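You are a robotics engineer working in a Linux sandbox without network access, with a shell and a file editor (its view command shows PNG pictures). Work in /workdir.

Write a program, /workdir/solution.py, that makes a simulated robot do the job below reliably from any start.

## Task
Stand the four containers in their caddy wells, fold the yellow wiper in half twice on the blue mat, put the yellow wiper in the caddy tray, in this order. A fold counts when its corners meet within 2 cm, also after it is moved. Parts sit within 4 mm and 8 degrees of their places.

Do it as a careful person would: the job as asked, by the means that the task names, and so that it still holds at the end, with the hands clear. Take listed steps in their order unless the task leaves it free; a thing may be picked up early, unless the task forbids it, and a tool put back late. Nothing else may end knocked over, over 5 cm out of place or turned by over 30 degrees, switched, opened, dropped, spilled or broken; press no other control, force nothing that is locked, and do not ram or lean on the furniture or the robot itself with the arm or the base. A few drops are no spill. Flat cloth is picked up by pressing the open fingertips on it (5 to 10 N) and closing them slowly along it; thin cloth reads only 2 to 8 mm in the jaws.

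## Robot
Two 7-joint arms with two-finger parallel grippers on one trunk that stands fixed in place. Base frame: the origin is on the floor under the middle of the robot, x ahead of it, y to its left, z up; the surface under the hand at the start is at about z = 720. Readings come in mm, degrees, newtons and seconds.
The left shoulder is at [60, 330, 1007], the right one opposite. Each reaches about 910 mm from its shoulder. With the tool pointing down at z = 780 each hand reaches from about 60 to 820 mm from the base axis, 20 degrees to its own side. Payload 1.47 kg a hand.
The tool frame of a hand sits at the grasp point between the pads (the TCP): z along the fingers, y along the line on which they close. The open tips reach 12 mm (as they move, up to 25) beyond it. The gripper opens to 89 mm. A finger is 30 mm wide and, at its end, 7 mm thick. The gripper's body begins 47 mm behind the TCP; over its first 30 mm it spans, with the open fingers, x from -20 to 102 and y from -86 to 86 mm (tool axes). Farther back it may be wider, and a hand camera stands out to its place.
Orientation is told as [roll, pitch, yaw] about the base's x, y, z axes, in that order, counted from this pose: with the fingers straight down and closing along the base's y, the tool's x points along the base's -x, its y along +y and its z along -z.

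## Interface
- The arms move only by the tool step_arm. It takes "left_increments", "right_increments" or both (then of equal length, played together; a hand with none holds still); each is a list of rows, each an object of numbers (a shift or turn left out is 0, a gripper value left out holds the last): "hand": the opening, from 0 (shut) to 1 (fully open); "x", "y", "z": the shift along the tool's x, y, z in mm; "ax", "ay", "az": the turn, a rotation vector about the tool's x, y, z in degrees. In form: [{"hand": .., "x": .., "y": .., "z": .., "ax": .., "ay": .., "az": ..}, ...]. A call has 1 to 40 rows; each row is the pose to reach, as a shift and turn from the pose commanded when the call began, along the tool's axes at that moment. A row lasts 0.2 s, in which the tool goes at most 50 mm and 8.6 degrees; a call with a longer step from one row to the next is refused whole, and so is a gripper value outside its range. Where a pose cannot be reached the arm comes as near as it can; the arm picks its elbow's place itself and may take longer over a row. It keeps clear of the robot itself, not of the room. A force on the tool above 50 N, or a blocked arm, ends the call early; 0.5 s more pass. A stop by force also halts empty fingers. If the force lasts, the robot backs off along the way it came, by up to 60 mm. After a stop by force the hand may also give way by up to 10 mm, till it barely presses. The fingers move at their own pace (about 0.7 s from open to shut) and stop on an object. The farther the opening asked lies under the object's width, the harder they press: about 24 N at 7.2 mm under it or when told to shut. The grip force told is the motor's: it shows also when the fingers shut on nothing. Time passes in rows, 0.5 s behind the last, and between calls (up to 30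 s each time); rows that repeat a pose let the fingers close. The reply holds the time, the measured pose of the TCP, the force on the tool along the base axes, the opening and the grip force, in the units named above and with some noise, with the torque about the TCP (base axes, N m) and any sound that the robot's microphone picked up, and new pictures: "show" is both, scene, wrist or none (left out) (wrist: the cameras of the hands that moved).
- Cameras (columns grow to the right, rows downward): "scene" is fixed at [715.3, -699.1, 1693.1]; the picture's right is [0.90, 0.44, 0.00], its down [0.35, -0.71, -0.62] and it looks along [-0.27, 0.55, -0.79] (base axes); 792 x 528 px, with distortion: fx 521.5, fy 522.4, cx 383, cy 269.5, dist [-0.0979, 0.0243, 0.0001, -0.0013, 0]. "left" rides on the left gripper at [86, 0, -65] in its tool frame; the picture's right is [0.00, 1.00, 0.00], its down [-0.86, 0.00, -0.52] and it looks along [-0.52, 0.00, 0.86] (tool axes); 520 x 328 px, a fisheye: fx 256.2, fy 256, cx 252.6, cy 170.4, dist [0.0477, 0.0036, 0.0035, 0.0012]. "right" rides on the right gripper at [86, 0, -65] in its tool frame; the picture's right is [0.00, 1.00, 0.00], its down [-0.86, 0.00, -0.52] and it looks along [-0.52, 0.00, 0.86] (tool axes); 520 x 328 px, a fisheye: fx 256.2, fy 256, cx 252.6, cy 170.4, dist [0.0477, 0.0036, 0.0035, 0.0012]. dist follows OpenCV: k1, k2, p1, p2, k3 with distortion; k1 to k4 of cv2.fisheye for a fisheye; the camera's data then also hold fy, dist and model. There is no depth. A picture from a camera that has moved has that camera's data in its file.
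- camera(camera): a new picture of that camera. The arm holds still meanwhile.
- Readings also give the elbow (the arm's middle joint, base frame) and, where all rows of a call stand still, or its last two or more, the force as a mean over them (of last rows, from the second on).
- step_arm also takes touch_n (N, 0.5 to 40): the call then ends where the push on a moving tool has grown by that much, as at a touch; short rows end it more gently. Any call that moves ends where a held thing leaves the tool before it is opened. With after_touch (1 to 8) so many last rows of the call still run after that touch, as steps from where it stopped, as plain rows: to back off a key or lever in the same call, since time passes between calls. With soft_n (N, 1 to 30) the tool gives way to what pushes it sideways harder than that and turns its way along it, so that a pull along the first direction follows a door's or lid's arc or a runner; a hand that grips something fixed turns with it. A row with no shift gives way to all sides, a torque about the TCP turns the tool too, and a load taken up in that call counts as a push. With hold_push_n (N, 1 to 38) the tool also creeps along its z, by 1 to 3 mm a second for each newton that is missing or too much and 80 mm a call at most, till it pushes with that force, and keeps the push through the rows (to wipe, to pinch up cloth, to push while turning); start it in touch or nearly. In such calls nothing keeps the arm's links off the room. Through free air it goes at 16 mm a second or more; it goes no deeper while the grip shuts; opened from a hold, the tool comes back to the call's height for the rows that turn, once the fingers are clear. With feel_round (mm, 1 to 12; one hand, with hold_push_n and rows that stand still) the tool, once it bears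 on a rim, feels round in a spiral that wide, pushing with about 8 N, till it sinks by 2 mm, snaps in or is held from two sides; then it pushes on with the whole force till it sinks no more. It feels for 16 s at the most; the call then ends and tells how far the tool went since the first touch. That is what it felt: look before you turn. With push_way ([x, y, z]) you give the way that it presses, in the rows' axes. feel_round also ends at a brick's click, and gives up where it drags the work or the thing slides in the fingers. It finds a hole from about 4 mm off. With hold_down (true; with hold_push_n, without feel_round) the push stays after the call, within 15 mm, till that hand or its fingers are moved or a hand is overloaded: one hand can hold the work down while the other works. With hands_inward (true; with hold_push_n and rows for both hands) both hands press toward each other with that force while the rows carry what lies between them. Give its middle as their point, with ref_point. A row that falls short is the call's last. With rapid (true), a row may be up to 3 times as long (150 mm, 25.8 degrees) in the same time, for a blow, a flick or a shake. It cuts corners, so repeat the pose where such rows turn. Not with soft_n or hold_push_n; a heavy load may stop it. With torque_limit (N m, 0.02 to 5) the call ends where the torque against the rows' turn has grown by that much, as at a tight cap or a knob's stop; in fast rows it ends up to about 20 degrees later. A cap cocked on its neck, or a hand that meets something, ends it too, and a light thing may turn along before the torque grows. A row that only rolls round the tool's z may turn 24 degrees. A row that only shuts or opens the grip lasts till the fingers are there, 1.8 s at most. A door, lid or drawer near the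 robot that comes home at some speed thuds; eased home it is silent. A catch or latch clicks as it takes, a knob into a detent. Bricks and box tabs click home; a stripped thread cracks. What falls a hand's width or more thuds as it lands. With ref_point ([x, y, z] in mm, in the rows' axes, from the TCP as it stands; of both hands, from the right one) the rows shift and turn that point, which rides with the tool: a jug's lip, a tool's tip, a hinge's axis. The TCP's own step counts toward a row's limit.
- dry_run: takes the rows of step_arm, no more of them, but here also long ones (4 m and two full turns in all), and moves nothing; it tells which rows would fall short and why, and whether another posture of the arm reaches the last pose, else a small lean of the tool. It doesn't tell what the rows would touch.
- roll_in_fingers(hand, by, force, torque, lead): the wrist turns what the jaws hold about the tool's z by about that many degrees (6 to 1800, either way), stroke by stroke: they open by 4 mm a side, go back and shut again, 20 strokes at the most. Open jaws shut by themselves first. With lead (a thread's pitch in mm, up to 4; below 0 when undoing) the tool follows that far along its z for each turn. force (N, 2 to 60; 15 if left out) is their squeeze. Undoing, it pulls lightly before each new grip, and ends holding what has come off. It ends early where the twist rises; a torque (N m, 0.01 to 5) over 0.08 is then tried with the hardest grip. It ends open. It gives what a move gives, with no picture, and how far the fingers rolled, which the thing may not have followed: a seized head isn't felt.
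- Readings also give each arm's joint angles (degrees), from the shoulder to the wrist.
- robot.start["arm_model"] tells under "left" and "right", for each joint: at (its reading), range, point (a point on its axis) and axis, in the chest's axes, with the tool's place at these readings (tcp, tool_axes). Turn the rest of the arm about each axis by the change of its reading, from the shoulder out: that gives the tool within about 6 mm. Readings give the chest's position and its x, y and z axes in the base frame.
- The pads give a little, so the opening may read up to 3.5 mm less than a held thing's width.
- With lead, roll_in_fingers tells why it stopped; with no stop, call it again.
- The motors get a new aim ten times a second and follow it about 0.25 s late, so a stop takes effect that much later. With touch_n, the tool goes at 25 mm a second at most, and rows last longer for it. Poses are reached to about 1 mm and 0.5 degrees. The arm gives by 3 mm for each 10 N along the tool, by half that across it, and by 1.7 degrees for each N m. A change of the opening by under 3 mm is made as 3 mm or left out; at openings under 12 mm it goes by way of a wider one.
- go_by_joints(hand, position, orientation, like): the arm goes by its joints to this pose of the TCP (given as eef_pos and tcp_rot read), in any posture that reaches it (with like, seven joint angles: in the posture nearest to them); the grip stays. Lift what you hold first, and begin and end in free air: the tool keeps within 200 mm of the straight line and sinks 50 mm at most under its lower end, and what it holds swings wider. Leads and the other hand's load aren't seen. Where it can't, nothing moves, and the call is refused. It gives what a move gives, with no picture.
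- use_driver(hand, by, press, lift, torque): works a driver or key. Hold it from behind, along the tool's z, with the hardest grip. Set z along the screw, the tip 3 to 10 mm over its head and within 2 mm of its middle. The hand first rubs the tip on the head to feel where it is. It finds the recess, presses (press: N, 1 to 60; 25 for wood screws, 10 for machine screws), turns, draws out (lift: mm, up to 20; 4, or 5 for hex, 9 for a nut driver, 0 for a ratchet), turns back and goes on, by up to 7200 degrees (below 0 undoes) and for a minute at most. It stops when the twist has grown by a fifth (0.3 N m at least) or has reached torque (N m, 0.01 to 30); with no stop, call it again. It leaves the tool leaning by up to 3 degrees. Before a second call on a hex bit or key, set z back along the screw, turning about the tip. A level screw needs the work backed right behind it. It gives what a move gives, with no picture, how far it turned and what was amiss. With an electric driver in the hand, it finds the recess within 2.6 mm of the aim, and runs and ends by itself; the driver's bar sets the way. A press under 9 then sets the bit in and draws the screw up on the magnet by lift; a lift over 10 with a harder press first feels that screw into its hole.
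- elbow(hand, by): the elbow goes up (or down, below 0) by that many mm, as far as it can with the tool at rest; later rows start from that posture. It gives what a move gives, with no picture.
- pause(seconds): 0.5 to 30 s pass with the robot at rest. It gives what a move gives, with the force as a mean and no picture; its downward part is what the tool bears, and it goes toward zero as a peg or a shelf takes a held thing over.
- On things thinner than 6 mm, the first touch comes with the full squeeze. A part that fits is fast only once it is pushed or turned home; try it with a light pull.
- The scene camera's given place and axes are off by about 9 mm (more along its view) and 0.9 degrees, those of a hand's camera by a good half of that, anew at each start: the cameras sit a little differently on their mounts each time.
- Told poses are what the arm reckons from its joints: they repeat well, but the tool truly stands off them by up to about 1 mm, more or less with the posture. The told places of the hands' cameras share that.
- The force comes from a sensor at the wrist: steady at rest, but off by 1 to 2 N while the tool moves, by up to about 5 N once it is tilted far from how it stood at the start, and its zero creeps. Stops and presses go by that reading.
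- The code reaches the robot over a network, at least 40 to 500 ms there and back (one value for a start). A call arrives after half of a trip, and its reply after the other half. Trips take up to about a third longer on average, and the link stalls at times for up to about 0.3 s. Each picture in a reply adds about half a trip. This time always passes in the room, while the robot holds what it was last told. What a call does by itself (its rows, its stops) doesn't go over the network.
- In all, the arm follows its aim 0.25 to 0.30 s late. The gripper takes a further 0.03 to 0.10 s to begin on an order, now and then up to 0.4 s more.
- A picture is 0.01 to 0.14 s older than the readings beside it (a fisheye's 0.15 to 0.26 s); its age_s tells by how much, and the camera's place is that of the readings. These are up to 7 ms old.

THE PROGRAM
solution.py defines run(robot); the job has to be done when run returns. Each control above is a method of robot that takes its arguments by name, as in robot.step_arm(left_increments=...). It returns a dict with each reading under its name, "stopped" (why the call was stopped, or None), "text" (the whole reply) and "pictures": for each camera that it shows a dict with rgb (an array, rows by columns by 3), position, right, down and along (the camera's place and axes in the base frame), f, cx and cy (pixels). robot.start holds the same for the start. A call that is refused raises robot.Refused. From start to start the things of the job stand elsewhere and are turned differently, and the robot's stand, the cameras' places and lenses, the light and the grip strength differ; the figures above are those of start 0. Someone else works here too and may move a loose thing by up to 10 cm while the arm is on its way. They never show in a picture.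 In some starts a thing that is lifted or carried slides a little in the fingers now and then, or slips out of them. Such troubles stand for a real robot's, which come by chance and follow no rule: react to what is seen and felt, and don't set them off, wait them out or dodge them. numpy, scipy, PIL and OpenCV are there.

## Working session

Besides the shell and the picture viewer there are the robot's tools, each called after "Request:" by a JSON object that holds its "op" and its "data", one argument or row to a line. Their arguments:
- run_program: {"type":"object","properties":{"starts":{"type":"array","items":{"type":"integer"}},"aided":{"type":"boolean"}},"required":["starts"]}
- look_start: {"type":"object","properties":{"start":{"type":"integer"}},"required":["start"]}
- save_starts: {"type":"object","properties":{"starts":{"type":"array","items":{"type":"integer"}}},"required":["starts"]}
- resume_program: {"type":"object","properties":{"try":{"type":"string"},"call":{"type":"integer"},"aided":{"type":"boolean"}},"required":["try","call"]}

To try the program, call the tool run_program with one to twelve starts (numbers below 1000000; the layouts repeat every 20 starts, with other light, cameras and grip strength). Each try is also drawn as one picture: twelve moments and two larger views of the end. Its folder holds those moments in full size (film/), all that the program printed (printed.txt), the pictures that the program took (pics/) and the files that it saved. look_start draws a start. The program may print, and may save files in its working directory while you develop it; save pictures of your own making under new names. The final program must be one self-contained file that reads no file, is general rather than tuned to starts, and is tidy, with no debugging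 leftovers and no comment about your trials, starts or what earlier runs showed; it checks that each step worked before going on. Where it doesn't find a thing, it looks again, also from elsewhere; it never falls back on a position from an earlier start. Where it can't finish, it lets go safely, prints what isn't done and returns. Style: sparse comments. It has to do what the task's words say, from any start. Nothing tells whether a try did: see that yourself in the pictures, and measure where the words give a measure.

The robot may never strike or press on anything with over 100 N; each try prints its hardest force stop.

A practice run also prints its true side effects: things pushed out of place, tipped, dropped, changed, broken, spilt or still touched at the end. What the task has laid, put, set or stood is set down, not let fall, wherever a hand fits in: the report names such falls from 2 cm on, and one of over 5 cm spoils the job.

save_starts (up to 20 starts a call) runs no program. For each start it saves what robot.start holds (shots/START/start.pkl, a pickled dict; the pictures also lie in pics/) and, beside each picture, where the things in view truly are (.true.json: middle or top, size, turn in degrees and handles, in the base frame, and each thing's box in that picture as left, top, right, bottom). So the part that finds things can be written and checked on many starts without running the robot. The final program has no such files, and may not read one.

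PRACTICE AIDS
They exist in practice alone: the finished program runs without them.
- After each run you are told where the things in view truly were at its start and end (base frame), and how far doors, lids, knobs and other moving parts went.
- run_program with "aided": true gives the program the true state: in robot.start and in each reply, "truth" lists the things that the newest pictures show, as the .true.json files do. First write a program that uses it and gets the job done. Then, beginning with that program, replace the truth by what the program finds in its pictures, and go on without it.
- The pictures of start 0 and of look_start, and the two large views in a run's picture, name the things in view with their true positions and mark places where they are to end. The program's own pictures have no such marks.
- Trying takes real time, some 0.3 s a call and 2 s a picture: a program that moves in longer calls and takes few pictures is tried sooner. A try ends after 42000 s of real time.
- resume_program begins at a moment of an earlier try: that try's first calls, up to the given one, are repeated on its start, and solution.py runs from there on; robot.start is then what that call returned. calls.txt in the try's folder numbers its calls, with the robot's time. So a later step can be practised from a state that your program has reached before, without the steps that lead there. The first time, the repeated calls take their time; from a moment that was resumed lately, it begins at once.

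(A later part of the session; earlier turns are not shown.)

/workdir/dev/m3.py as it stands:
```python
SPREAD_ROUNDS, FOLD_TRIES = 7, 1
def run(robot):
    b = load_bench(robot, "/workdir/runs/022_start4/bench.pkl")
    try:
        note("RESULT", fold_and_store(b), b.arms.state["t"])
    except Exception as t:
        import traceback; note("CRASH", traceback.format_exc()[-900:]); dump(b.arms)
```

View /workdir/dev/m.png

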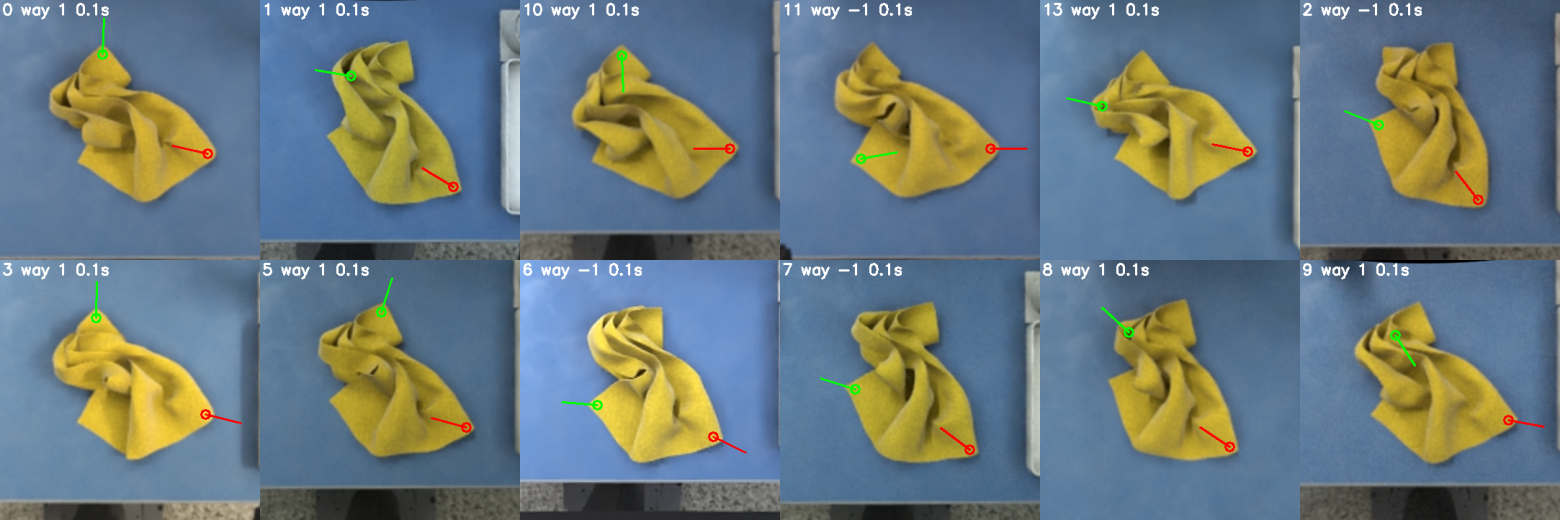

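```bash
cd /workdir && cat mk.sh && wc -l src/*.py dev/dbg.py dev/m3.py && cat src/p1_base.py
```

```text
#!/bin/sh
cd /workdir; cat src/p*.py dev/dbg.py "$@" > solution.py; python3 -m py_compile solution.py
  271 src/p1_base.py
  371 src/p2_vision.py
  521 src/p3_bench.py
  573 src/p4_cloth.py
   80 dev/dbg.py
    7 dev/m3.py
 1823 total
"""Stand four containers in their wells, fold the wiper twice and put it in the tray.

Lengths are in mm, angles in degrees, all in the base frame.
"""
import itertools
from collections import namedtuple

import cv2
import numpy as np
from scipy import ndimage
from scipy.optimize import least_squares
from scipy.spatial.transform import Rotation

HANDS = ("left", "right")
SIDE = {"left": 1, "right": -1}
SHOULDER = {"left": np.array([60.0, 330.0, 1007.0]), "right": np.array([60.0, -330.0, 1007.0])}
ARM_SPAN, WRIST_BACK, WRIST_SIDE = 649.0, 247.0, 76.0
CAMERA_MOUNT = np.array([86.0, 0.0, -65.0])
JAW_SPAN, FINGERTIP = 89.0, 24.0
MAT_Z, MAT_DEPTH = 720.0, 410.0
VIEW_PITCH = 19.0

# A tool pose: yaw 0 has the camera on the robot's side, pitch tips the fingers toward the camera, roll sideways.
Pose = namedtuple("Pose", "x y z yaw pitch roll", defaults=(0.0, 0.0))


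class Trouble(Exception):
    """A step did not work and may be tried again."""


def heading(angle):
    return np.array([np.cos(np.radians(angle)), np.sin(np.radians(angle))])


def bearing(v):
    return np.degrees(np.arctan2(v[1], v[0]))


def wrap(angle, period=360.0):
    return (angle + period / 2) % period - period / 2


def norm(v):
    return np.linalg.norm(v, axis=-1)


def unit(v):
    return v / max(norm(v), 1e-9)


def lift(xy, z):
    xy = np.asarray(xy, float)
    return np.concatenate([xy, np.broadcast_to(z, xy.shape[:-1])[..., None]], -1)


def tool_axes(yaw, pitch=0.0, roll=0.0):
    return Rotation.from_euler("xyz", [roll, pitch, yaw], degrees=True).as_matrix() @ np.diag([-1.0, 1.0, -1.0])


def turn_of(step):
    """At most how far the tool turns in a step from one pose to another."""
    return np.hypot(np.abs(step[..., 3]) + np.abs(step[..., 5]), step[..., 4])


def azimuth(hand, xy):
    return bearing(np.asarray(xy[:2]) - SHOULDER[hand][:2])


def wrist_turn(hand, pose):
    """Turn of the last joint from its middle, which has the camera pointing away from the shoulder."""
    return wrap(pose.yaw - azimuth(hand, pose) - 180)


def wound(hand, pose):
    """The pose, its yaw counted the way round that keeps the wrist off its stops."""
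    return pose._replace(yaw=azimuth(hand, pose) + 180 + wrist_turn(hand, pose))


def arm_span(hand, pose):
    """The distance from the shoulder to the wrist."""
    along = tool_axes(*pose[3:])[:, 2]
    q = np.array(pose[:3]) - WRIST_BACK * along - SHOULDER[hand]
    return np.hypot(q @ along, norm(q - (q @ along) * along) - WRIST_SIDE)


def reach_margin(hand, pose):
    return min(ARM_SPAN - arm_span(hand, pose), arm_span(hand, pose) - 170)


def reachable(hand, pose, margin=12.0, turn=155.0):
    return reach_margin(hand, pose) > margin and abs(wrist_turn(hand, pose)) < turn


def fingertips(pose):
    return pose[:3] + FINGERTIP * tool_axes(*pose[3:])[:, 2]


def tilted(pose, tilt):
    """The pose, tilted about the fingertips so that they point this way (degrees along x and y)."""
    axes = Rotation.from_rotvec([tilt[1], -tilt[0], 0], degrees=True).as_matrix() @ tool_axes(*pose[3:])
    roll, pitch, yaw = Rotation.from_matrix(axes * [-1, 1, -1]).as_euler("xyz", degrees=True)
    return Pose(*(fingertips(pose) - FINGERTIP * axes[:, 2]), pose.yaw + wrap(yaw - pose.yaw), pitch, roll)


def over_mat(xy, height, yaw):
    """The upright pose that has the fingertips this high over the mat."""
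    return Pose(xy[0], xy[1], MAT_Z + FINGERTIP + height, yaw)


def within_reach(hand, pose):
    """The pose, tilted as far as the arm needs to reach it."""
    for tilt in np.arange(0, 36, 1.0) * np.sign(arm_span(hand, pose) - ARM_SPAN / 2):
        found = tilted(pose, tilt * heading(azimuth(hand, pose)))
        if 205 < arm_span(hand, found) < ARM_SPAN - 15:
            break
    return found


def view_pose(xy, height, yaw, pitch=VIEW_PITCH):
    """The pose that puts the hand's camera this high over a point of the mat."""
    return Pose(*(lift(xy, MAT_Z + height) - tool_axes(yaw, pitch) @ CAMERA_MOUNT), yaw, pitch)


class View:
    """A fisheye picture with its camera; `mount` corrects the camera's told place and axes."""

    def __init__(self, picture, mount=np.zeros(6)):
        self.picture = picture
        self.rgb = np.asarray(picture["rgb"], np.float32)
        self.remount(mount)

    def remount(self, mount):
        told = np.array([self.picture[k] for k in ("right", "down", "along")], float).T
        self.origin = np.array(self.picture["position"], float) + told @ mount[:3]
        self.axes = told @ Rotation.from_rotvec(mount[3:], degrees=True).as_matrix()

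    def _radius(self, t):
        k, s = self.picture["dist"], t * t
        return t * (1 + s * (k[0] + s * (k[1] + s * (k[2] + s * k[3]))))

    def project(self, points):
        c, q = self.picture, (np.asarray(points, float) - self.origin) @ self.axes
        r = np.maximum(np.hypot(q[..., 0], q[..., 1]), 1e-9)
        scale = self._radius(np.arctan2(r, q[..., 2])) / r
        return q[..., :2] * scale[..., None] * [c["f"], c["fy"]] + [c["cx"], c["cy"]]

    def rays(self, pixels):
        c = self.picture
        q = (np.asarray(pixels, float) - [c["cx"], c["cy"]]) / [c["f"], c["fy"]]
        r = np.maximum(norm(q), 1e-9)
        grid = np.linspace(0, 1.5, 600)
        t = np.interp(r, self._radius(grid), grid)
        return lift(q * (np.sin(t) / r)[..., None], np.cos(t)) @ self.axes.T

    def on_plane(self, pixels, z):
        d = self.rays(pixels)
        return self.origin[:2] + d[..., :2] * ((z - self.origin[2]) / np.minimum(d[..., 2], -1e-3))[..., None]

    def sees(self, points, border):
        uv = self.project(points)
        return np.all((uv > border) & (uv < np.array(self.rgb.shape[1::-1]) - border), -1)

    def sample(self, image, points):
        """The image's values at these points of the room, zero outside the picture."""
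        uv = self.project(points)
        count = uv.size // 2
        padded = np.zeros((-(-count // 512) * 512, 2), np.float32)
        padded[:count] = uv.reshape(-1, 2)
        out = cv2.remap(image, padded.reshape(-1, 512, 2), None, cv2.INTER_LINEAR)
        return out.reshape((-1,) + image.shape[2:])[:count].reshape(uv.shape[:-1] + image.shape[2:])


class Arms:
    """Straight moves in the base frame, for one hand or both."""

    def __init__(self, robot):
        self.robot = robot
        self.state = robot.start

    def read(self, hand, name):
        return np.array(self.state[f"{hand}_{name}"], float)

    def frame(self, hand):
        roll, pitch, yaw = self.read(hand, "tcp_rot")
        return self.read(hand, "eef_pos"), tool_axes(yaw, pitch, roll)

    def pose(self, hand):
        """The measured pose, its yaw counted the way that the wrist is wound."""
        position, (roll, pitch, yaw) = self.read(hand, "eef_pos"), self.read(hand, "tcp_rot")
        wound = azimuth(hand, position) + 180 + SIDE[hand] * self.read(hand, "joint angles")[6]
        return Pose(*position, wound + wrap(yaw - wound), pitch, roll)

    def width(self, hand):
        return float(self.read(hand, "grip_width"))

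    def rows(self, hand, poses, opening=None):
        position, axes = self.frame(hand)
        rows = []
        for pose in poses:
            shift = axes.T @ (np.array(pose[:3]) - position)
            turn = Rotation.from_matrix(axes.T @ tool_axes(*pose[3:])).as_rotvec(degrees=True)
            rows.append(dict(zip(("x", "y", "z", "ax", "ay", "az"), map(float, [*shift, *turn]))))
            if opening is not None:
                rows[-1]["hand"] = float(np.clip(opening / JAW_SPAN, 0, 1))
        return rows

    def send(self, rows, **options):
        try:
            self.state = self.robot.step_arm(**{f"{h}_increments": r for h, r in rows.items()}, **options)
        except self.robot.Refused as refusal:
            raise Trouble(f"a move was refused ({refusal})") from refusal
        short(self)  #D
        return self.state["stopped"]

    def play(self, tracks, opening=None, **options):
        """Pass through these poses, one a row, with rows put in where a step is too long."""
        paths = np.array([[self.pose(h), *track] for h, track in tracks.items()])
        paths[..., 3] = np.unwrap(paths[..., 3], period=360)
        steps = np.diff(paths, axis=1)
        parts = 1 + np.maximum(norm(steps[..., :3]) / 49.5, turn_of(steps) / 8.4).max(0).astype(int)
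        paths = paths[:, :1] + np.cumsum(np.repeat(steps / parts[:, None], parts, 1), 1)
        for first in range(0, paths.shape[1], 40):
            stopped = self.send({h: self.rows(h, p[first:first + 40], opening) for h, p in zip(tracks, paths)}, **options)
            if stopped:
                return stopped
        return None

    def move(self, goals, speed=200.0, opening=None, rest=0, **options):
        """Go straight to the goals."""
        legs, steps = {}, 1
        for hand, goal in goals.items():
            legs[hand] = start, end = np.array([self.pose(hand), wound(hand, goal)])
            steps = max(steps, norm(end[:3] - start[:3]) / (0.2 * speed), turn_of(end - start) / 8)
        shares = np.r_[np.linspace(0, 1, int(np.ceil(steps)) + 1)[1:], np.ones(rest)]
        return self.play({h: [Pose(*(a + (b - a) * s)) for s in shares] for h, (a, b) in legs.items()},
                         opening, **options)

    def go(self, goals, **options):
        stopped = self.move(goals, **options)
        short = [h for h, goal in goals.items() if norm(self.read(h, "eef_pos") - goal[:3]) > 8]
        if stopped or short:
            raise Trouble(f"a move ended early ({stopped or 'out of reach'})")

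    def rise(self, hands, z, **options):
        low = {h: self.pose(h)._replace(z=z) for h in hands if self.pose(h).z < z - 2}
        low = {h: pose if reach_margin(h, pose) > 8 else within_reach(h, pose) for h, pose in low.items()}
        if low:
            self.move(low, **options)

    def grip(self, hands, opening):
        return self.send({h: [{"hand": float(np.clip(opening / JAW_SPAN, 0, 1))}] for h in hands})

    def feel_down(self, hand, z, force=4.0, speed=12.0):
        """Lower the hand to z or to a touch; tells whether it touched."""
        return bool(self.move({hand: self.pose(hand)._replace(z=z)}, speed=speed, touch_n=force))

    def park(self, hands):
        """Bring the hands to their own sides, with the elbows up."""
        homes = {h: Pose(380.0, 550.0 if h == "left" else -480.0, 1020.0, 180.0) for h in hands}
        away = [h for h in hands if norm(self.read(h, "eef_pos") - homes[h][:3]) > 10]
        self.rise(away, 930.0)
        if away:
            self.move({h: homes[h] for h in away}, speed=240)
        for hand in away:
            if abs(self.read(hand, "joint angles")[2]) > 35 or norm(self.read(hand, "eef_pos") - homes[hand][:3]) > 10:
                like = [-SIDE[hand] * azimuth(hand, homes[hand]), -20, 0, 125, 0, 75, 0]
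                try:
                    self.state = self.robot.go_by_joints(hand=hand, position=list(homes[hand][:3]),
                                                         orientation=[0, 0, 180], like=[float(a) for a in like])
                except self.robot.Refused:
                    pass
```

```bash
cd /workdir && cat src/p4_cloth.py
```

```text
# ---------------------------------------------------------------- the wiper

PINCH_OPENING, ONE_LAYER = 44.0, 2.9
HANG_HEIGHT = 312.0
SPREAD_ROUNDS, FOLD_TRIES = 12, 6

# How hanging halves are brushed over the mat and laid down: the way still to go, the height and the fingers' lean.
FIRST_LAY = ((200, 145, 10), (175, 115, 20), (135, 103, 25), (0, 12, 25))
SECOND_LAY = ((215, 130, 0), (185, 88, 10), (120, 78, 22), (0, 14, 30))

# The fingertips of both hands, on a line that runs from the right to the left one. `left` and `right` are the yaws
# counted from that line, so that 0 and 180 have the cameras face each other; `lean` tips the fingers across the line
# and `splay` toward each other.
Pair = namedtuple("Pair", "x y line gap height left right lean splay", defaults=(0.0, 0.0))

# A place to take the wiper: `out` points away from the cloth, `belief` is how likely it is one of its own corners.
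Hold = namedtuple("Hold", "tip out depth belief")


def pair_poses(pair):
    poses = {}
    for hand in HANDS:
        out = SIDE[hand] * heading(pair.line)
        upright = over_mat(pair[:2] + pair.gap / 2 * out, pair.height, pair.line + getattr(pair, hand))
        poses[hand] = tilted(upright, pair.lean * heading(pair.line - 90) - pair.splay * out)
    return poses


def pair_of(left, right):
    middle, across = (fingertips(left) + fingertips(right)) / 2, (fingertips(left) - fingertips(right))[:2]
    line = wrap(bearing(across) - 90) + 90
    return Pair(*middle[:2], line, norm(across), middle[2] - MAT_Z, left.yaw - line, right.yaw - line)


def shifted(pair, ahead, **changes):
    """The pair, moved across its line."""
    x, y = np.array(pair[:2]) + ahead * heading(pair.line - 90)
    return pair._replace(x=x, y=y, **changes)


def hands_apart(poses):
    """Whether two upright hands keep clear of each other, each taken as four discs."""
    centres, radii = np.array([(0, 0), (-68, 0), (0, 62), (0, -62)]), np.array([60, 44, 30, 30])
    left, right = (pose[:2] + turned(centres, pose.yaw) for pose in poses.values())
    return (norm(left[:, None] - right) > radii[:, None] + radii).all()


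class Wiper:
    """Looks at the wiper and handles it with one hand or both."""

    def __init__(self, bench):
        self.bench, self.arms = bench, bench.arms
        self.spot = bench.heap.mean(0) if len(bench.heap) else np.array([bench.middle, 0.0])
        self.near_edge = bench.middle - MAT_DEPTH / 2
        bench.heap = np.zeros((0, 2))

    @property
    def lane(self):
        """The y at which the open wiper lies clear of the caddy."""
        return max(0.0, self.bench.caddy[1] + 340)

    def look(self, hands=HANDS):
        """The wiper's outline, from over its middle."""
        elsewhere = [np.array([self.bench.middle - 30, y]) for y in (-250, 300, 30)]
        for attempt in range(7):
            options = [(h, view_pose(self.spot, 400 + 10 * attempt, yaw)) for h in hands for yaw in (180, 150, 210)]
            hand, pose = max(options, key=lambda o: min(reach_margin(*o), 40) - 0.1 * abs(o[1].yaw - 180) - SIDE[o[0]])
            self.make_room([h for h in HANDS if h != hand], self.spot[1])
            view = self.bench.look_from({hand: within_reach(hand, pose)})[hand]
            try:
                outline = Outline(view, self.spot, self.near_edge, self.bench.ground(self.spot) + 2)
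            except Trouble:
                if not elsewhere:
                    raise
                self.spot = elsewhere.pop()
                continue
            shift, self.spot = norm(outline.middle - self.spot), outline.middle
            show(outline)  #D
            if shift < 90 and (outline.whole or attempt > 2):
                return outline
        raise Trouble("the wiper cannot be seen whole")

    def make_room(self, hands, y):
        """Take these hands well to their own sides of y."""
        aside = {h: self.arms.pose(h)._replace(x=400, y=y + 350 * SIDE[h], z=980, pitch=0, roll=0) for h in hands
                 if SIDE[h] * (self.arms.pose(h).y - y) < 330}
        self.arms.rise(aside, TRAVEL_Z)
        if aside:
            self.arms.move({h: p._replace(yaw=azimuth(h, p) + 180 + np.clip(wrist_turn(h, p), -110, 110))
                            for h, p in aside.items()}, speed=240)

    def held(self, hand):
        return 0.7 < self.arms.width(hand) < 16

    def can_touch(self, hand, pose, opening=PINCH_OPENING):
        bench = self.bench
        return (reachable(hand, pose, 8, 150) and pose.x > self.near_edge + 8
                and bench.clearance([pose], opening, bench.obstacles())[0] > 4)

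    def reach_down(self, poses, opening):
        """Bring the fingertips to poses just over the wiper, from above."""
        arms = self.arms
        over = {h: p._replace(z=TRAVEL_Z) for h, p in poses.items()}
        if len(poses) == 2:
            pair = pair_of(*over.values())
            over = pair_poses(pair._replace(gap=max(pair.gap, 250)))
        arms.rise(poses, TRAVEL_Z)
        arms.go({h: within_reach(h, p) for h, p in over.items()}, opening=opening, speed=240)
        arms.go({h: p._replace(z=p.z + 45) for h, p in poses.items()})
        arms.go(poses, speed=90)

    def press(self, hands, push, end=0.0, inward=None):
        """Press the fingertips down and close them slowly; with `inward`, the finger on that side keeps its place."""
        arms = self.arms
        for _ in range(3):
            start = max(arms.width(h) for h in hands)
            ramp = np.r_[[start] * 4, np.arange(start - 7, max(end, 10) + 3, -7), end]
            rows = {}
            for hand in hands:
                here = arms.pose(hand)
                shifts = (start - np.maximum(ramp, 8))[:, None] / 2 * (np.zeros(2) if inward is None else inward)
                rows[hand] = [arms.rows(hand, [Pose(*(here[:2] + s), *here[2:])], w)[0] for s, w in zip(shifts, ramp)]
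            if not arms.send(rows, hold_push_n=push):
                break
        if not end and min(arms.read(h, "gripper_force") for h in hands) < 12:
            arms.grip(hands, 0)
        note("  press", {h: (arms.width(h), float(arms.pose(h).z)) for h in hands})  #D

    def pinch(self, poses, opening=PINCH_OPENING, push=8):
        self.reach_down(poses, opening)
        self.press(poses, push)
        if not all(self.held(h) for h in poses):
            raise Trouble("the fingers gathered no cloth")

    def draw(self, hand, poses, speed=80.0):
        """Move one hand through these poses, holding the wiper."""
        for pose in poses:
            self.arms.go({hand: within_reach(hand, pose)}, speed=speed)
            if not self.held(hand):
                raise Trouble("the wiper slipped out")

    def pair(self):
        return pair_of(*(self.arms.pose(h) for h in HANDS))

    def sweep(self, pairs, speed=110.0):
        """Move both hands through these places, holding the wiper."""
        tracks = {h: [] for h in HANDS}
        for a, b in zip(np.array(pairs), np.array(pairs[1:])):
            way = Pair(*(b - a))
            turn = max(abs(way.line + way.left), abs(way.line + way.right), abs(way.line)) + norm(way[-2:])
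            steps = int(np.ceil(max(norm([way.x, way.y, way.gap, way.height]) / (0.2 * speed), turn / 6, 1)))
            for share in np.linspace(0, 1, steps + 1)[1:]:
                for hand, pose in pair_poses(Pair(*(a + (b - a) * share))).items():
                    tracks[hand].append(within_reach(hand, pose))
        self.spot = np.array(pairs[-1][:2])
        if self.arms.play(tracks) or not all(self.held(h) for h in HANDS):
            raise Trouble("the wiper slipped out")
        if any(norm(self.arms.read(h, "eef_pos") - tracks[h][-1][:3]) > 10 for h in HANDS):
            raise Trouble("the hands fell short")

    def release(self, hands, opening=22.0):
        self.arms.grip(hands, opening)
        self.arms.rise(hands, TRAVEL_Z)

    def let_go(self):
        """Draw whatever is still held down onto the mat and open the hands."""
        arms = self.arms
        holding = [h for h in HANDS if self.held(h) and arms.pose(h).z > 790]
        free = [h for h in HANDS if h not in holding]
        if free:
            self.release(free, PINCH_OPENING)
        if holding:
            poses = {h: arms.pose(h) for h in holding}
            middle = np.mean([fingertips(p) for p in poses.values()], 0)
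            shift = np.array([min(self.bench.middle, 560), self.lane + 60]) - middle[:2]
            shift = shift * min(1, (middle[2] - MAT_Z) / max(norm(shift), 1))
            self.make_room(free, middle[1] + shift[1] / 2)
            arms.move({h: within_reach(h, Pose(*(p[:2] + shift), 765, *p[3:])) for h, p in poses.items()}, speed=110)
            self.spot = middle[:2] + shift / 2
            self.release(holding, PINCH_OPENING)
        arms.park(HANDS)


class Spreading:
    """Lays the wiper out flat. Hung from both hands and drawn onto the mat, it trails a corner for the next round."""

    def __init__(self, wiper):
        self.wiper, self.arms, self.bench = wiper, wiper.arms, wiper.bench
        self.chance = np.random.default_rng(0)
        self.trailing = None
        self.let_go_at = []

    def holds(self, outline):
        """The tips of the outline, and places along it that are no corner."""
        found = []
        for corner in outline.corners():
            belief = corner.quality
            if self.trailing is not None and corner.tip @ self.trailing > (outline.points @ self.trailing).max() - 18:
                belief = min(belief + 0.4, 1)
            for spot, earlier in self.let_go_at:
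                if norm(corner.tip - spot) < 45:
                    belief = 0.25 * belief + 0.65 * earlier
            found.append(Hold(corner.tip, bearing(-corner.legs.sum(0)), 11 + 8 * (1 - corner.quality), belief))
        points = outline.points
        normals = bearing((np.roll(points, -20, 0) - np.roll(points, 20, 0)).T) - 90
        return found + [Hold(p, out, 24, 0.0) for p, out in zip(points[::45], normals[::45])
                        if outline.at(outline.depth, [p - 24 * heading(out)])[0] > 17]

    def grips(self, hand, holds):
        """The poses in which this hand can take these holds."""
        poses = [(hold, over_mat(hold.tip - hold.depth * heading(hold.out), 8, hold.out + flip))
                 for hold in holds for flip in (0, 180)]
        return [(hold, wound(hand, pose)) for hold, pose in poses if self.wiper.can_touch(hand, pose)]

    @staticmethod
    def hanging(take, way):
        """The pair turned to lay the wiper this way along x, and by how much the wrists' stops leave it twisted."""
        yaws, twist = {}, 0
        for hand in HANDS:
            yaw = 90 + getattr(take, hand)
            yaw += wrap(90 - yaw, 180) - SIDE[hand] * way * 45
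            yaws[hand] = np.clip(yaw, 62 - 22 * SIDE[hand], 298 - 22 * SIDE[hand]) - 90
            twist += abs(yaws[hand] + 90 - yaw)
        return take._replace(line=90, **yaws), twist

    def worth(self, left, right):
        """How much nearer to lying flat a round with these two holds is likely to bring the wiper."""
        span = left.tip - right.tip
        low, high = sorted([left.belief, right.belief])
        slants = wrap(np.array([left.out - bearing(span), bearing(-span) - right.out]))
        edge = abs(norm(span) - 282) < 25 and np.all(np.abs(slants - 45 * np.sign(slants[0])) < 16)
        again = all(any(norm(hold.tip - spot) < 45 for spot, _ in self.let_go_at) for hold in (left, right))
        second = (low - 0.3) * (1.6 if edge else 0.7) if norm(span) < CLOTH + 12 else 0
        return (high + max(second, 0.05 * low) + 0.2 * edge - 0.5 * again - max(norm(span) - 345, 0) / 100
                - max(235 - norm(span), 0) / 150 + 0.03 * self.chance.normal())

    def choose(self, outline):
        """The best holds and poses for both hands, and the way to lay the wiper that keeps its upper face up."""
        holds, best = self.holds(outline), (-np.inf, None)
        for (left, left_pose), (right, right_pose) in itertools.product(*(self.grips(h, holds) for h in HANDS)):
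            span = np.subtract(left_pose[:2], right_pose[:2])
            score = self.worth(left, right) + 0.1 * unit(span)[1]
            poses = {"left": left_pose, "right": right_pose}
            if score > best[0] and norm(span) > 145 and unit(span)[1] > -0.1 and hands_apart(poses):
                take = pair_of(left_pose, right_pose)
                way = 1 if (take[:2] - outline.middle) @ heading(take.line - 90) > 0 else -1
                score -= self.hanging(take, way)[1] / 400
                if score > best[0]:
                    best = score, ({"left": left, "right": right}, poses, way)
        return best[1]

    def take(self, holds, poses):
        """Pinch both holds; where that catches nothing or several layers, pinch the top layer farther in."""
        wiper, arms = self.wiper, self.arms
        wiper.reach_down(poses, PINCH_OPENING)
        wiper.press(HANDS, 5)
        for hand, hold in holds.items():
            deeper = {**poses, hand: over_mat(hold.tip - 42 * heading(hold.out), 8, poses[hand].yaw)}
            doubled = arms.width(hand) > ONE_LAYER and not any(norm(hold.tip - s) < 45 for s, _ in self.let_go_at)
            if (doubled or not wiper.held(hand)) and hands_apart(deeper) and wiper.can_touch(hand, deeper[hand]):
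                holds[hand], poses = hold._replace(belief=hold.belief / 2), deeper
                wiper.release([hand], PINCH_OPENING)
                wiper.pinch({hand: poses[hand]}, push=6)

    def stretch(self, pair):
        """Draw the hands apart till the cloth between them is taut."""
        def pull():
            return (self.arms.read("right", "force") - self.arms.read("left", "force"))[:2] @ heading(pair.line) / 2
        slack = pull()
        while pull() - slack < 0.9 and pair.gap < 385:
            wider = pair._replace(gap=pair.gap + (6 if 255 < pair.gap < 290 else 12))
            self.wiper.sweep([pair, wider], 60)
            pair = wider
        note("  stretch", pair.gap, pull(), slack)  #D
        return pair._replace(gap=pair.gap - 5)

    def hang_and_lay(self, way):
        """Let the wiper hang taut from both hands, then draw it onto the mat, this way along x."""
        wiper = self.wiper
        take = wiper.pair()
        high = take._replace(x=np.clip(take.x, 400, 560), height=190, gap=take.gap - 8 * (take.gap > 240))
        wiper.sweep([take, take._replace(height=50), high], 130)
        if high.gap < 232:
            high = self.stretch(high)
        hang = self.hanging(high, way)[0]._replace(x=min(high.x, 520), y=wiper.lane, height=HANG_HEIGHT,
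                                                   gap=high.gap - 4, splay=0.3 * max(236 - high.gap, 0))
        wiper.sweep([high, high._replace(splay=hang.splay), hang], 130)
        hang = self.stretch(hang)
        peek("hang")  #D
        end = hang._replace(x=min(self.bench.middle + 160, 725) if way > 0 else max(wiper.near_edge + 28, 285), height=3)
        path = ((335, 296), (295, 272), (22, 24), (0, 3))
        wiper.sweep([hang] + [shifted(end, -way * back, height=height) for back, height in path])
        wiper.release(HANDS, 34)
        wiper.spot, self.trailing = np.array(shifted(end, -way * 125)[:2]), np.array([-way, 0])
        return pair_poses(end)

    def toss(self, outline, toward):
        """Lift the wiper by its top layer, near this place, so that its folds fall open, and draw it onto the mat."""
        wiper = self.wiper
        spots = plane_grid(outline.middle, 150, 10.0).reshape(-1, 2)
        spots = spots[outline.at(outline.depth, spots) > min(28, 0.7 * outline.depth.max())]
        options = ((hand, over_mat(spot, 12, yaw)) for spot in spots[np.argsort(norm(spots - toward))]
                   for hand in HANDS for yaw in (180, 270 - 22 * SIDE[hand], 90 - 22 * SIDE[hand]))
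        hand, pose = next((o for o in options if wiper.can_touch(*o)), (None, None))
        if hand is None:
            raise Trouble("the wiper cannot be taken where it lies")
        wiper.make_room([h for h in HANDS if h != hand], SIDE[hand] * min(SIDE[hand] * pose.y, SIDE[hand] * wiper.lane - 100))
        wiper.pinch({hand: pose}, push=6)
        x, y, way = min(self.bench.middle, 570), wiper.lane + 60, SIDE[hand]
        path = [(pose[:2], 200), ((x, y - way * 150), 385), ((x, y - way * 130), 340), ((x, y + way * 190), 10)]
        wiper.draw(hand, [over_mat(spot, height, pose.yaw) for spot, height in path], 140)
        wiper.release([hand], PINCH_OPENING)
        wiper.spot, self.trailing, self.let_go_at = np.array([x, y]), np.array([0, -way]), [(path[-1][0], 0.3)]

    @staticmethod
    def flat_corners(outline, slack):
        """The corners of the wiper if it lies flat: far right, far left, near left and near right."""
        tips = np.array([c.tip for c in outline.corners()[:4] if c.quality > 0.3])
        if len(tips) < 4:
            return None
        tips = tips[np.argsort(wrap(bearing((tips - tips.mean(0)).T) - 90))]
        sides = norm(tips - np.roll(tips, -1, 0))
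        note("  flat?", sides, norm(tips[:2] - tips[2:]), outline.area / CLOTH ** 2)  #D
        return tips if np.all(np.abs(sides - CLOTH) < slack) and outline.area > CLOTH * (CLOTH - 1.3 * slack) else None

    def run(self, usable):
        """Spread the wiper till it lies flat in a usable place; gives its corners."""
        wiper, areas = self.wiper, []
        for count in range(SPREAD_ROUNDS):
            outline = wiper.look()
            tips = self.flat_corners(outline, 7 + max(count - 3, 0))
            if tips is not None and usable(tips):
                return tips
            areas.append(outline.area / CLOTH ** 2)
            stuck = len(areas) > 2 and np.ptp(areas[-3:]) < 0.02
            choice = None if self.bench.in_tray(outline.middle, -40) else self.choose(outline)
            note("ROUND", count, "area", areas[-1], "t", self.arms.state["t"], choice and [(h.tip.round().tolist(), round(h.out), round(h.belief, 2)) for h in choice[0].values()], choice and choice[2], stuck)  #D
            try:
                if choice is None:
                    self.toss(outline, outline.middle)
                    continue
                holds, poses, way = choice
                self.take(holds, poses)
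                laid = self.hang_and_lay(-way if stuck else way)
                self.let_go_at = [(laid[h][:2], holds[h].belief) for h in HANDS]
                areas = [] if stuck else areas
            except Trouble as trouble:
                note("TROUBLE", str(trouble), self.arms.state["t"]); dump(self.arms)  #D
                self.trailing, self.let_go_at = None, []
                wiper.let_go()
        raise Trouble("the wiper does not lie flat")


class Folding:
    """Folds the wiper in half by lifting it at both ends of the fold line and laying the halves down together."""

    def __init__(self, wiper):
        self.wiper, self.arms, self.bench = wiper, wiper.arms, wiper.bench

    @staticmethod
    def midline(tips):
        left, right = (tips[1] + tips[2]) / 2, (tips[0] + tips[3]) / 2
        return Pair(*(left + right) / 2, bearing(left - right), norm(left - right) - 28, 8, 180, 180)

    def can_take(self, pair):
        return all(self.wiper.can_touch(h, p) for h, p in pair_poses(pair).items())

    def hang_and_lay(self, goal, way, path):
        wiper = self.wiper
        take = wiper.pair()._replace(splay=goal.splay)
        pairs = [take, take._replace(height=158, gap=goal.gap)]
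        pairs += [shifted(goal, -way * back, height=height, lean=-way * lean) for back, height, lean in path]
        for leg in zip(pairs, pairs[1:]):
            wiper.sweep(leg, 80)
            if leg[1] is pairs[1]: peek("fold hang")  #D
        wiper.release(HANDS)
        wiper.spot = np.array(shifted(goal, -way * 62)[:2])

    def first(self, tips):
        """Leaves a strip that points away from the robot, with the fold on its right."""
        wiper, take = self.wiper, self.midline(tips)
        wiper.pinch(pair_poses(take))
        centre = take._replace(x=max(wiper.near_edge + 172, 450), y=max(wiper.lane + 40, 0.36 * wiper.near_edge), line=12)
        self.hang_and_lay(shifted(centre, 62), 1, FIRST_LAY)

    def clamp_ridge(self, take):
        """Lift the folded side till both layers rise in one ridge, and close the left hand on its open end."""
        wiper, arms = self.wiper, self.arms
        left, right = pair_poses(take).values()
        across = heading(take.line)
        for height, pitch in ((25, 4), (50, 9), (56, 13), (60, 18)):
            sunk = take.gap + 25 - np.sqrt((take.gap + 25) ** 2 - height ** 2)
            wiper.draw("right", [tilted(over_mat(right[:2] + sunk * across, height, right.yaw), pitch * across)], 60)
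            if height < 50:
                continue
            arms.go({"left": left._replace(z=800)}, opening=34)
            arms.go({"left": left}, speed=50)
            self.bench.look("left"); tell("tent")  #D
            arms.send({"left": [{"hand": width / JAW_SPAN} for width in (28, 22, 16, 0)]})
            arms.grip(["left"], 0)
            peek("clamped %.1f" % arms.width("left"))  #D
            if 3.2 < arms.width("left") < 7.5:
                return
            arms.grip(["left"], 34)
            arms.rise(["left"], 790)
        raise Trouble("the fingers did not get both layers")

    def second(self):
        """Gives the direction that the new fold faces."""
        wiper, arms = self.wiper, self.arms
        middle, turn, size = wiper.look().rectangle()
        take = Pair(*(middle - 1.5 * heading(turn + 90)), turn + 90, size[1] - 37, 5, 180, 0)
        if np.any(np.abs(size - [CLOTH + 1, CLOTH / 2]) > 10) or not self.can_take(take):
            raise Trouble("the first fold is uneven")
        left, right = pair_poses(take).values()
        arms.go({"left": over_mat(left[:2] + 135 * heading(take.line), 156, left.yaw),
                 "right": within_reach("right", right._replace(z=TRAVEL_Z))}, speed=240)
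        wiper.pinch({"right": right._replace(z=right.z + 3)}, 52)
        if arms.width("right") < ONE_LAYER:
            wiper.release(["right"], 52)
            wiper.pinch({"right": right._replace(z=right.z + 3)}, 52)
        self.clamp_ridge(take)
        take = take._replace(splay=4.5)
        arms.go(pair_poses(take._replace(height=55)), speed=60)
        goal = take._replace(x=max(wiper.near_edge + 62, 400), y=wiper.lane - 10, line=115)
        self.hang_and_lay(goal, -1, SECOND_LAY)
        return goal.line + 90


class Packet:
    """The twice folded wiper. Its last fold faces `heads`; its four corners lie at the far end of the diagonal."""

    def __init__(self, wiper, heads):
        self.wiper, self.arms, self.bench = wiper, wiper.arms, wiper.bench
        self.heads = heads
        self.look()

    def look(self):
        self.outline = outline = self.wiper.look()
        self.middle, turn, size = outline.rectangle()
        quarters = round((self.heads - turn) / 90)
        self.heads, self.size = turn + 90 * quarters, np.roll(size, quarters)
        self.diagonal = self.heads - 135
        along, across = turned(outline.points - self.middle, -self.diagonal).T
        chord = across[np.abs(along - along.max() + 30) < 1.5]
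        self.fan = np.ptp(chord) - 66
        self.tip = self.middle + turned([along.max(), (chord.min() + chord.max()) / 2], self.diagonal)
        note("  PACKET size", self.size, "fan", self.fan, "heads", self.heads, "true", stack_true(self))  #D

    def at_corners(self, depth, height, opening):
        """A hand and its pose that far in from the corners' tip, closing across the diagonal if it is open."""
        spot = self.tip - depth * heading(self.diagonal)
        height += self.bench.ground(spot) - MAT_Z
        options = [(h, over_mat(spot, height, self.diagonal + turn + 90 * (opening == 0))) for h in HANDS for turn in (0, 180)]
        options = [o for o in options if self.wiper.can_touch(*o, opening)]
        if not options:
            raise Trouble("the wiper's corners cannot be reached")
        hand, pose = max(options, key=lambda o: min(reach_margin(*o), 60) - 0.3 * abs(wrist_turn(*o)) + 10 * SIDE[o[0]])
        self.wiper.make_room([h for h in HANDS if h != hand], spot[1])
        return hand, pose

    def square_up(self):
        """Push corners that are fanned out together from both sides."""
        opening = min(self.fan + 62, JAW_SPAN)
        hand, pose = self.at_corners(9, 1 - 7 * (opening > 80), opening)
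        self.wiper.reach_down({hand: pose}, opening)
        self.wiper.press([hand], 4, end=17)
        self.wiper.release([hand], 32)
        self.look()

    def corners_meet(self):
        """Feel with a fingertip whether all four layers reach the tip, since a short one may lie hidden."""
        arms = self.arms
        hand, pose = self.at_corners(30, 14, 0)
        self.wiper.reach_down({hand: pose}, 0)
        heights = []
        for depth in (55, 27, 22, 17, 12):
            over = Pose(*(self.tip - (depth + 7) * heading(self.diagonal)), *pose[2:])
            arms.go({hand: over})
            arms.go({hand: over._replace(z=over.z - 8)})
            arms.send({hand: [{"z": 0.0}] * 8}, hold_push_n=1.8)
            heights.append(arms.pose(hand).z)
            note("    feel", depth, heights[-1] - pose.z + 14, arms.read(hand, "force")[2])  #D
            arms.rise([hand], pose.z)
        arms.rise([hand], TRAVEL_Z)
        return true_gap() < 18

    def is_square(self):
        return np.all(np.abs(self.size - CLOTH / 2 - 3) < 12) and self.fan < 15

    def carrying(self, spot, height, lean):
        return tilted(over_mat(spot, height, self.heads - 90), -lean * heading(self.heads))

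    def scoop(self):
        """Sweep the last fold into the right hand; gives the place of the fingertips."""
        wiper, out = self.wiper, heading(self.heads)
        pose = self.carrying(self.middle + (self.size[0] / 2 - 7) * out, 9, 0)
        if not wiper.can_touch("right", pose):
            raise Trouble("the wiper's fold cannot be reached")
        wiper.make_room(["left"], self.middle[1])
        wiper.reach_down({"right": pose}, 46)
        wiper.press(["right"], 5, inward=-out)
        if not wiper.held("right"):
            raise Trouble("the fingers gathered no cloth")
        return np.array(self.arms.pose("right")[:2])

    def lay_again(self):
        """Let the layers hang from the fold, so that pleats drop out, and lay them down again."""
        wiper, out = self.wiper, heading(self.heads)
        start = self.scoop()
        wiper.draw("right", [self.carrying(start - back * out, height, 0) for back, height in ((40, 80), (60, 160))], 60)
        self.heads, end = 205.0, np.array([max(wiper.near_edge + 62, 400), wiper.lane - 10])
        wiper.draw("right", [self.carrying(end - back * heading(self.heads), *rest) for back, *rest in SECOND_LAY])
        wiper.release(["right"])
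        wiper.spot = end - 62 * heading(self.heads)
        self.look()

    def tidy(self):
        """Bring the four corners together; tells whether they meet."""
        for attempt in range(3):
            if attempt:
                self.lay_again()
            if self.fan > 50 or np.any(np.abs(self.size - CLOTH / 2) > 28):
                return False
            if self.fan > 7:
                self.square_up()
            if self.corners_meet() and self.is_square():
                return True
        return False

    def store(self):
        """Draw the wiper by its fold low over the rim into the tray; tells whether it lies there still folded."""
        wiper, bench = self.wiper, self.bench
        tray, turn = bench.caddy[:2], bench.caddy[2]
        spot = self.scoop() + 15 * heading(self.heads)
        wiper.draw("right", [self.carrying(spot, 36, 20)], 50)
        for goal in tray + turned([(-6, 200), (-6, -55)], turn):
            way, track = bearing(goal - spot), []
            for spot in np.linspace(spot, goal, int(norm(goal - spot) / 14) + 2)[1:]:
                self.heads += 8 * np.sin(np.radians(way - self.heads))
                track.append(self.carrying(spot, 36, 20))
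            wiper.spot = spot - 62 * heading(self.heads)
            if self.arms.play({"right": track}) or not wiper.held("right"):
                raise Trouble("the wiper slipped out")
        self.heads = turn + 270
        wiper.draw("right", [self.carrying(tray + turned((-6, -75), turn), 16, 25)], 60)
        wiper.release(["right"])
        self.look()
        return bench.in_tray(self.outline.points, -2).all() and self.corners_meet() and self.is_square()


def fold_and_store(bench):
    """Tells whether the wiper lies folded in the tray; a fold that has not come out is shaken open and made again."""
    wiper = Wiper(bench)
    spreading, folding = Spreading(wiper), Folding(wiper)
    for attempt in range(FOLD_TRIES):
        try:
            tips = spreading.run(lambda tips: folding.can_take(folding.midline(tips)))
            note("FLAT", wiper.arms.state["t"])  #D
            folding.first(tips)
            packet = Packet(wiper, folding.second())
            if packet.tidy() and packet.store():
                return True
            note("REDO", wiper.arms.state["t"])  #D
            if attempt < FOLD_TRIES - 1:
                spreading.toss(packet.outline, packet.tip)
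        except Trouble as trouble:
            note("TROUBLE", str(trouble), wiper.arms.state["t"]); dump(wiper.arms)  #D
            spreading.trailing, spreading.let_go_at = None, []
            wiper.let_go()
    return False
```

```bash
cd /workdir && cat dev/dbg.py dev/m3.py dev/m2.py
```

```text
import pickle, time
np.set_printoptions(precision=1, suppress=True, linewidth=200)
_log = open("log.txt", "w")
_D = dict(n=0, truth={}, t0=time.time())
def note(*a):
    print(*[("%.2f" % x if isinstance(x, (float, np.floating)) else x) for x in a], file=_log, flush=True)
def keep(hand, reply, mount):
    _D["n"] += 1
    for t in reply.get("truth") or []:
        _D["truth"][t["name"]] = t
    pickle.dump((reply["pictures"][hand], mount, reply.get("truth")), open("v%03d_%s.pkl" % (_D["n"], hand), "wb"))
def off(c, spot):
    t = _D["truth"].get(c.name)
    return "v%d" % _D["n"], (np.round(spot - t["centre"][:2], 1).tolist() if t else None)
def corners_true():
    t = _D["truth"].get("yellow wiper")
    return np.array(t["own_corners"]) if t else None
def tell(tag):
    C = corners_true()
    if C is not None:
        note("  T", tag, str(C.astype(int).tolist()).replace(" ", ""), "d", str(np.r_[norm(C - np.roll(C, -1, 0)), norm(C[:2] - C[2:])].round().astype(int).tolist()).replace(" ", ""), _D["truth"]["yellow wiper"]["lies_open"])
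def peek(tag):
    if _D.get("aided"):
        r = _D["robot"].camera(camera="scene")
        for t in r.get("truth") or []:
            _D["truth"][t["name"]] = t
        tell(tag)
_look = Bench.look
def _look2(self, hand):
    _D["robot"], _D["aided"] = self.robot, "truth" in self.robot.start
    _D["view"] = _look(self, hand)
    return _D["view"]
Bench.look = _look2
def show(o):
    import sys; tag = sys._getframe(2).f_code.co_name; tag = sys._getframe(3).f_code.co_name if tag == 'look' else tag
    v = _D["view"]; c = o.middle; H = 225
    im = np.ascontiguousarray(v.sample(v.rgb, lift(plane_grid(c, H, 1.0), 722))[::-1, ::-1, ::-1]).astype(np.uint8)
    px = lambda p: (int(round(H - (p[1] - c[1]))), int(round(H - (p[0] - c[0]))))
    for k in o.corners():
        cv2.putText(im, "%d" % (k.quality * 100), px(k.tip - 16 * k.legs.sum(0) + [-5, 10]), 0, .5, (255, 255, 255), 1)
    C = corners_true()
    for i, p in enumerate(C if C is not None else []):
        cv2.circle(im, px(p), 2, (0, 0, 255), -1); cv2.putText(im, str(i), px(p + [3, -3, 0]), 0, .5, (0, 0, 255), 1)
    cv2.putText(im, "v%d %s (%d,%d)" % (_D["n"], tag, *c), (3, 16), 0, .55, (0, 255, 0), 2)
    cv2.imwrite("c%03d.png" % _D["n"], im)
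    tell("v%d %s" % (_D["n"], tag))
def save_bench(b):
    pickle.dump((b.mounts, b.middle, b.caddy, b.heap), open("bench.pkl", "wb"))
def load_bench(robot, path):
    b = Bench(robot)
    b.arms.state = robot.pause(seconds=0.5)
    b.mounts, b.middle, b.caddy, b.heap = pickle.load(open(path, "rb"))
    b.seated = set(CONTAINERS)
    _D["robot"], _D["aided"] = robot, "truth" in robot.start
    return b
def pairs_true(tag):
    C = corners_true()
    if C is not None:
        note("  P", tag, {"%d%d" % (i, j): (C[i] - C[j]).astype(int).tolist() for i in range(4) for j in range(i) if norm(C[i] - C[j]) < 70})
def dump(arms, tag=""):
    note("  DUMP", tag, arms.state["stopped"], [l for l in arms.state["text"].split("\n") if not l.startswith(("left_", "right_", "chest", "t:", "left joints", "right joints"))])
    for h in HANDS:
        note("    ", h, np.array(arms.pose(h)), arms.read(h, "joint angles"), arms.read(h, "elbow"), arms.width(h))
def pick_case(cases, first):
    import os
    case = cases[int(os.path.basename(os.getcwd())[:3]) - first]
    note("case", case)
    return case
def short(arms):
    for l in arms.state["text"].split("\n"):
        if "out of reach" in l or "left the tool" in l or "blocked" in l:
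            note("  SHORT", l.replace("out of reach, approached as far as the arm can", "")[:150], [np.round(arms.pose(h)).astype(int).tolist() for h in HANDS], "t", arms.state["t"])
def stack_true(p):
    C = corners_true()
    return None if C is None else (turned(C[:, :2] - p.tip, -p.diagonal).T.round().astype(int).tolist(), round(true_gap()))
def true_gap():
    C = corners_true()
    return norm(C[:, None] - C).max()
SPREAD_ROUNDS, FOLD_TRIES = 7, 1
def run(robot):
    b = load_bench(robot, "/workdir/runs/022_start4/bench.pkl")
    try:
        note("RESULT", fold_and_store(b), b.arms.state["t"])
    except Exception as t:
        import traceback; note("CRASH", traceback.format_exc()[-900:]); dump(b.arms)
def run(robot):
    bench = Bench(robot)
    bench.survey(0)
    Containers(bench).run()
    save_bench(bench)
    robot.pause(seconds=0.5)
    note("CLOTH", len(bench.seated), bench.arms.state["t"], bench.middle, bench.caddy)
    w = Wiper(bench); s = Spreading(w); f = Folding(w)
    for k in range(9):
        try:
            o = w.look("r%d" % k)
            tips = f.square(o)
            if tips is None:
                s.step(o)
                continue
            note("FLAT", k)
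            f.first(tips)
            f.second(w.look("once"))
            o = w.look("twice"); closeups(w, f, o, "twice")
            f.lay(o, np.array([max(w.near_edge + 130, 400), w.lane]), 0)
            o = w.look("relaid"); closeups(w, f, o, "relaid")
            f.lay(o, bench.caddy[:2], bench.caddy[2])
            o = w.look("tray", ["right"]); closeups(w, f, o, "tray", (270,))
            break
        except Trouble as t:
            note("TROUBLE", str(t)[:160], [np.array(bench.arms.pose(h)) for h in HANDS]); dump(bench.arms)
            w.let_go()
    bench.arms.park(HANDS)
```

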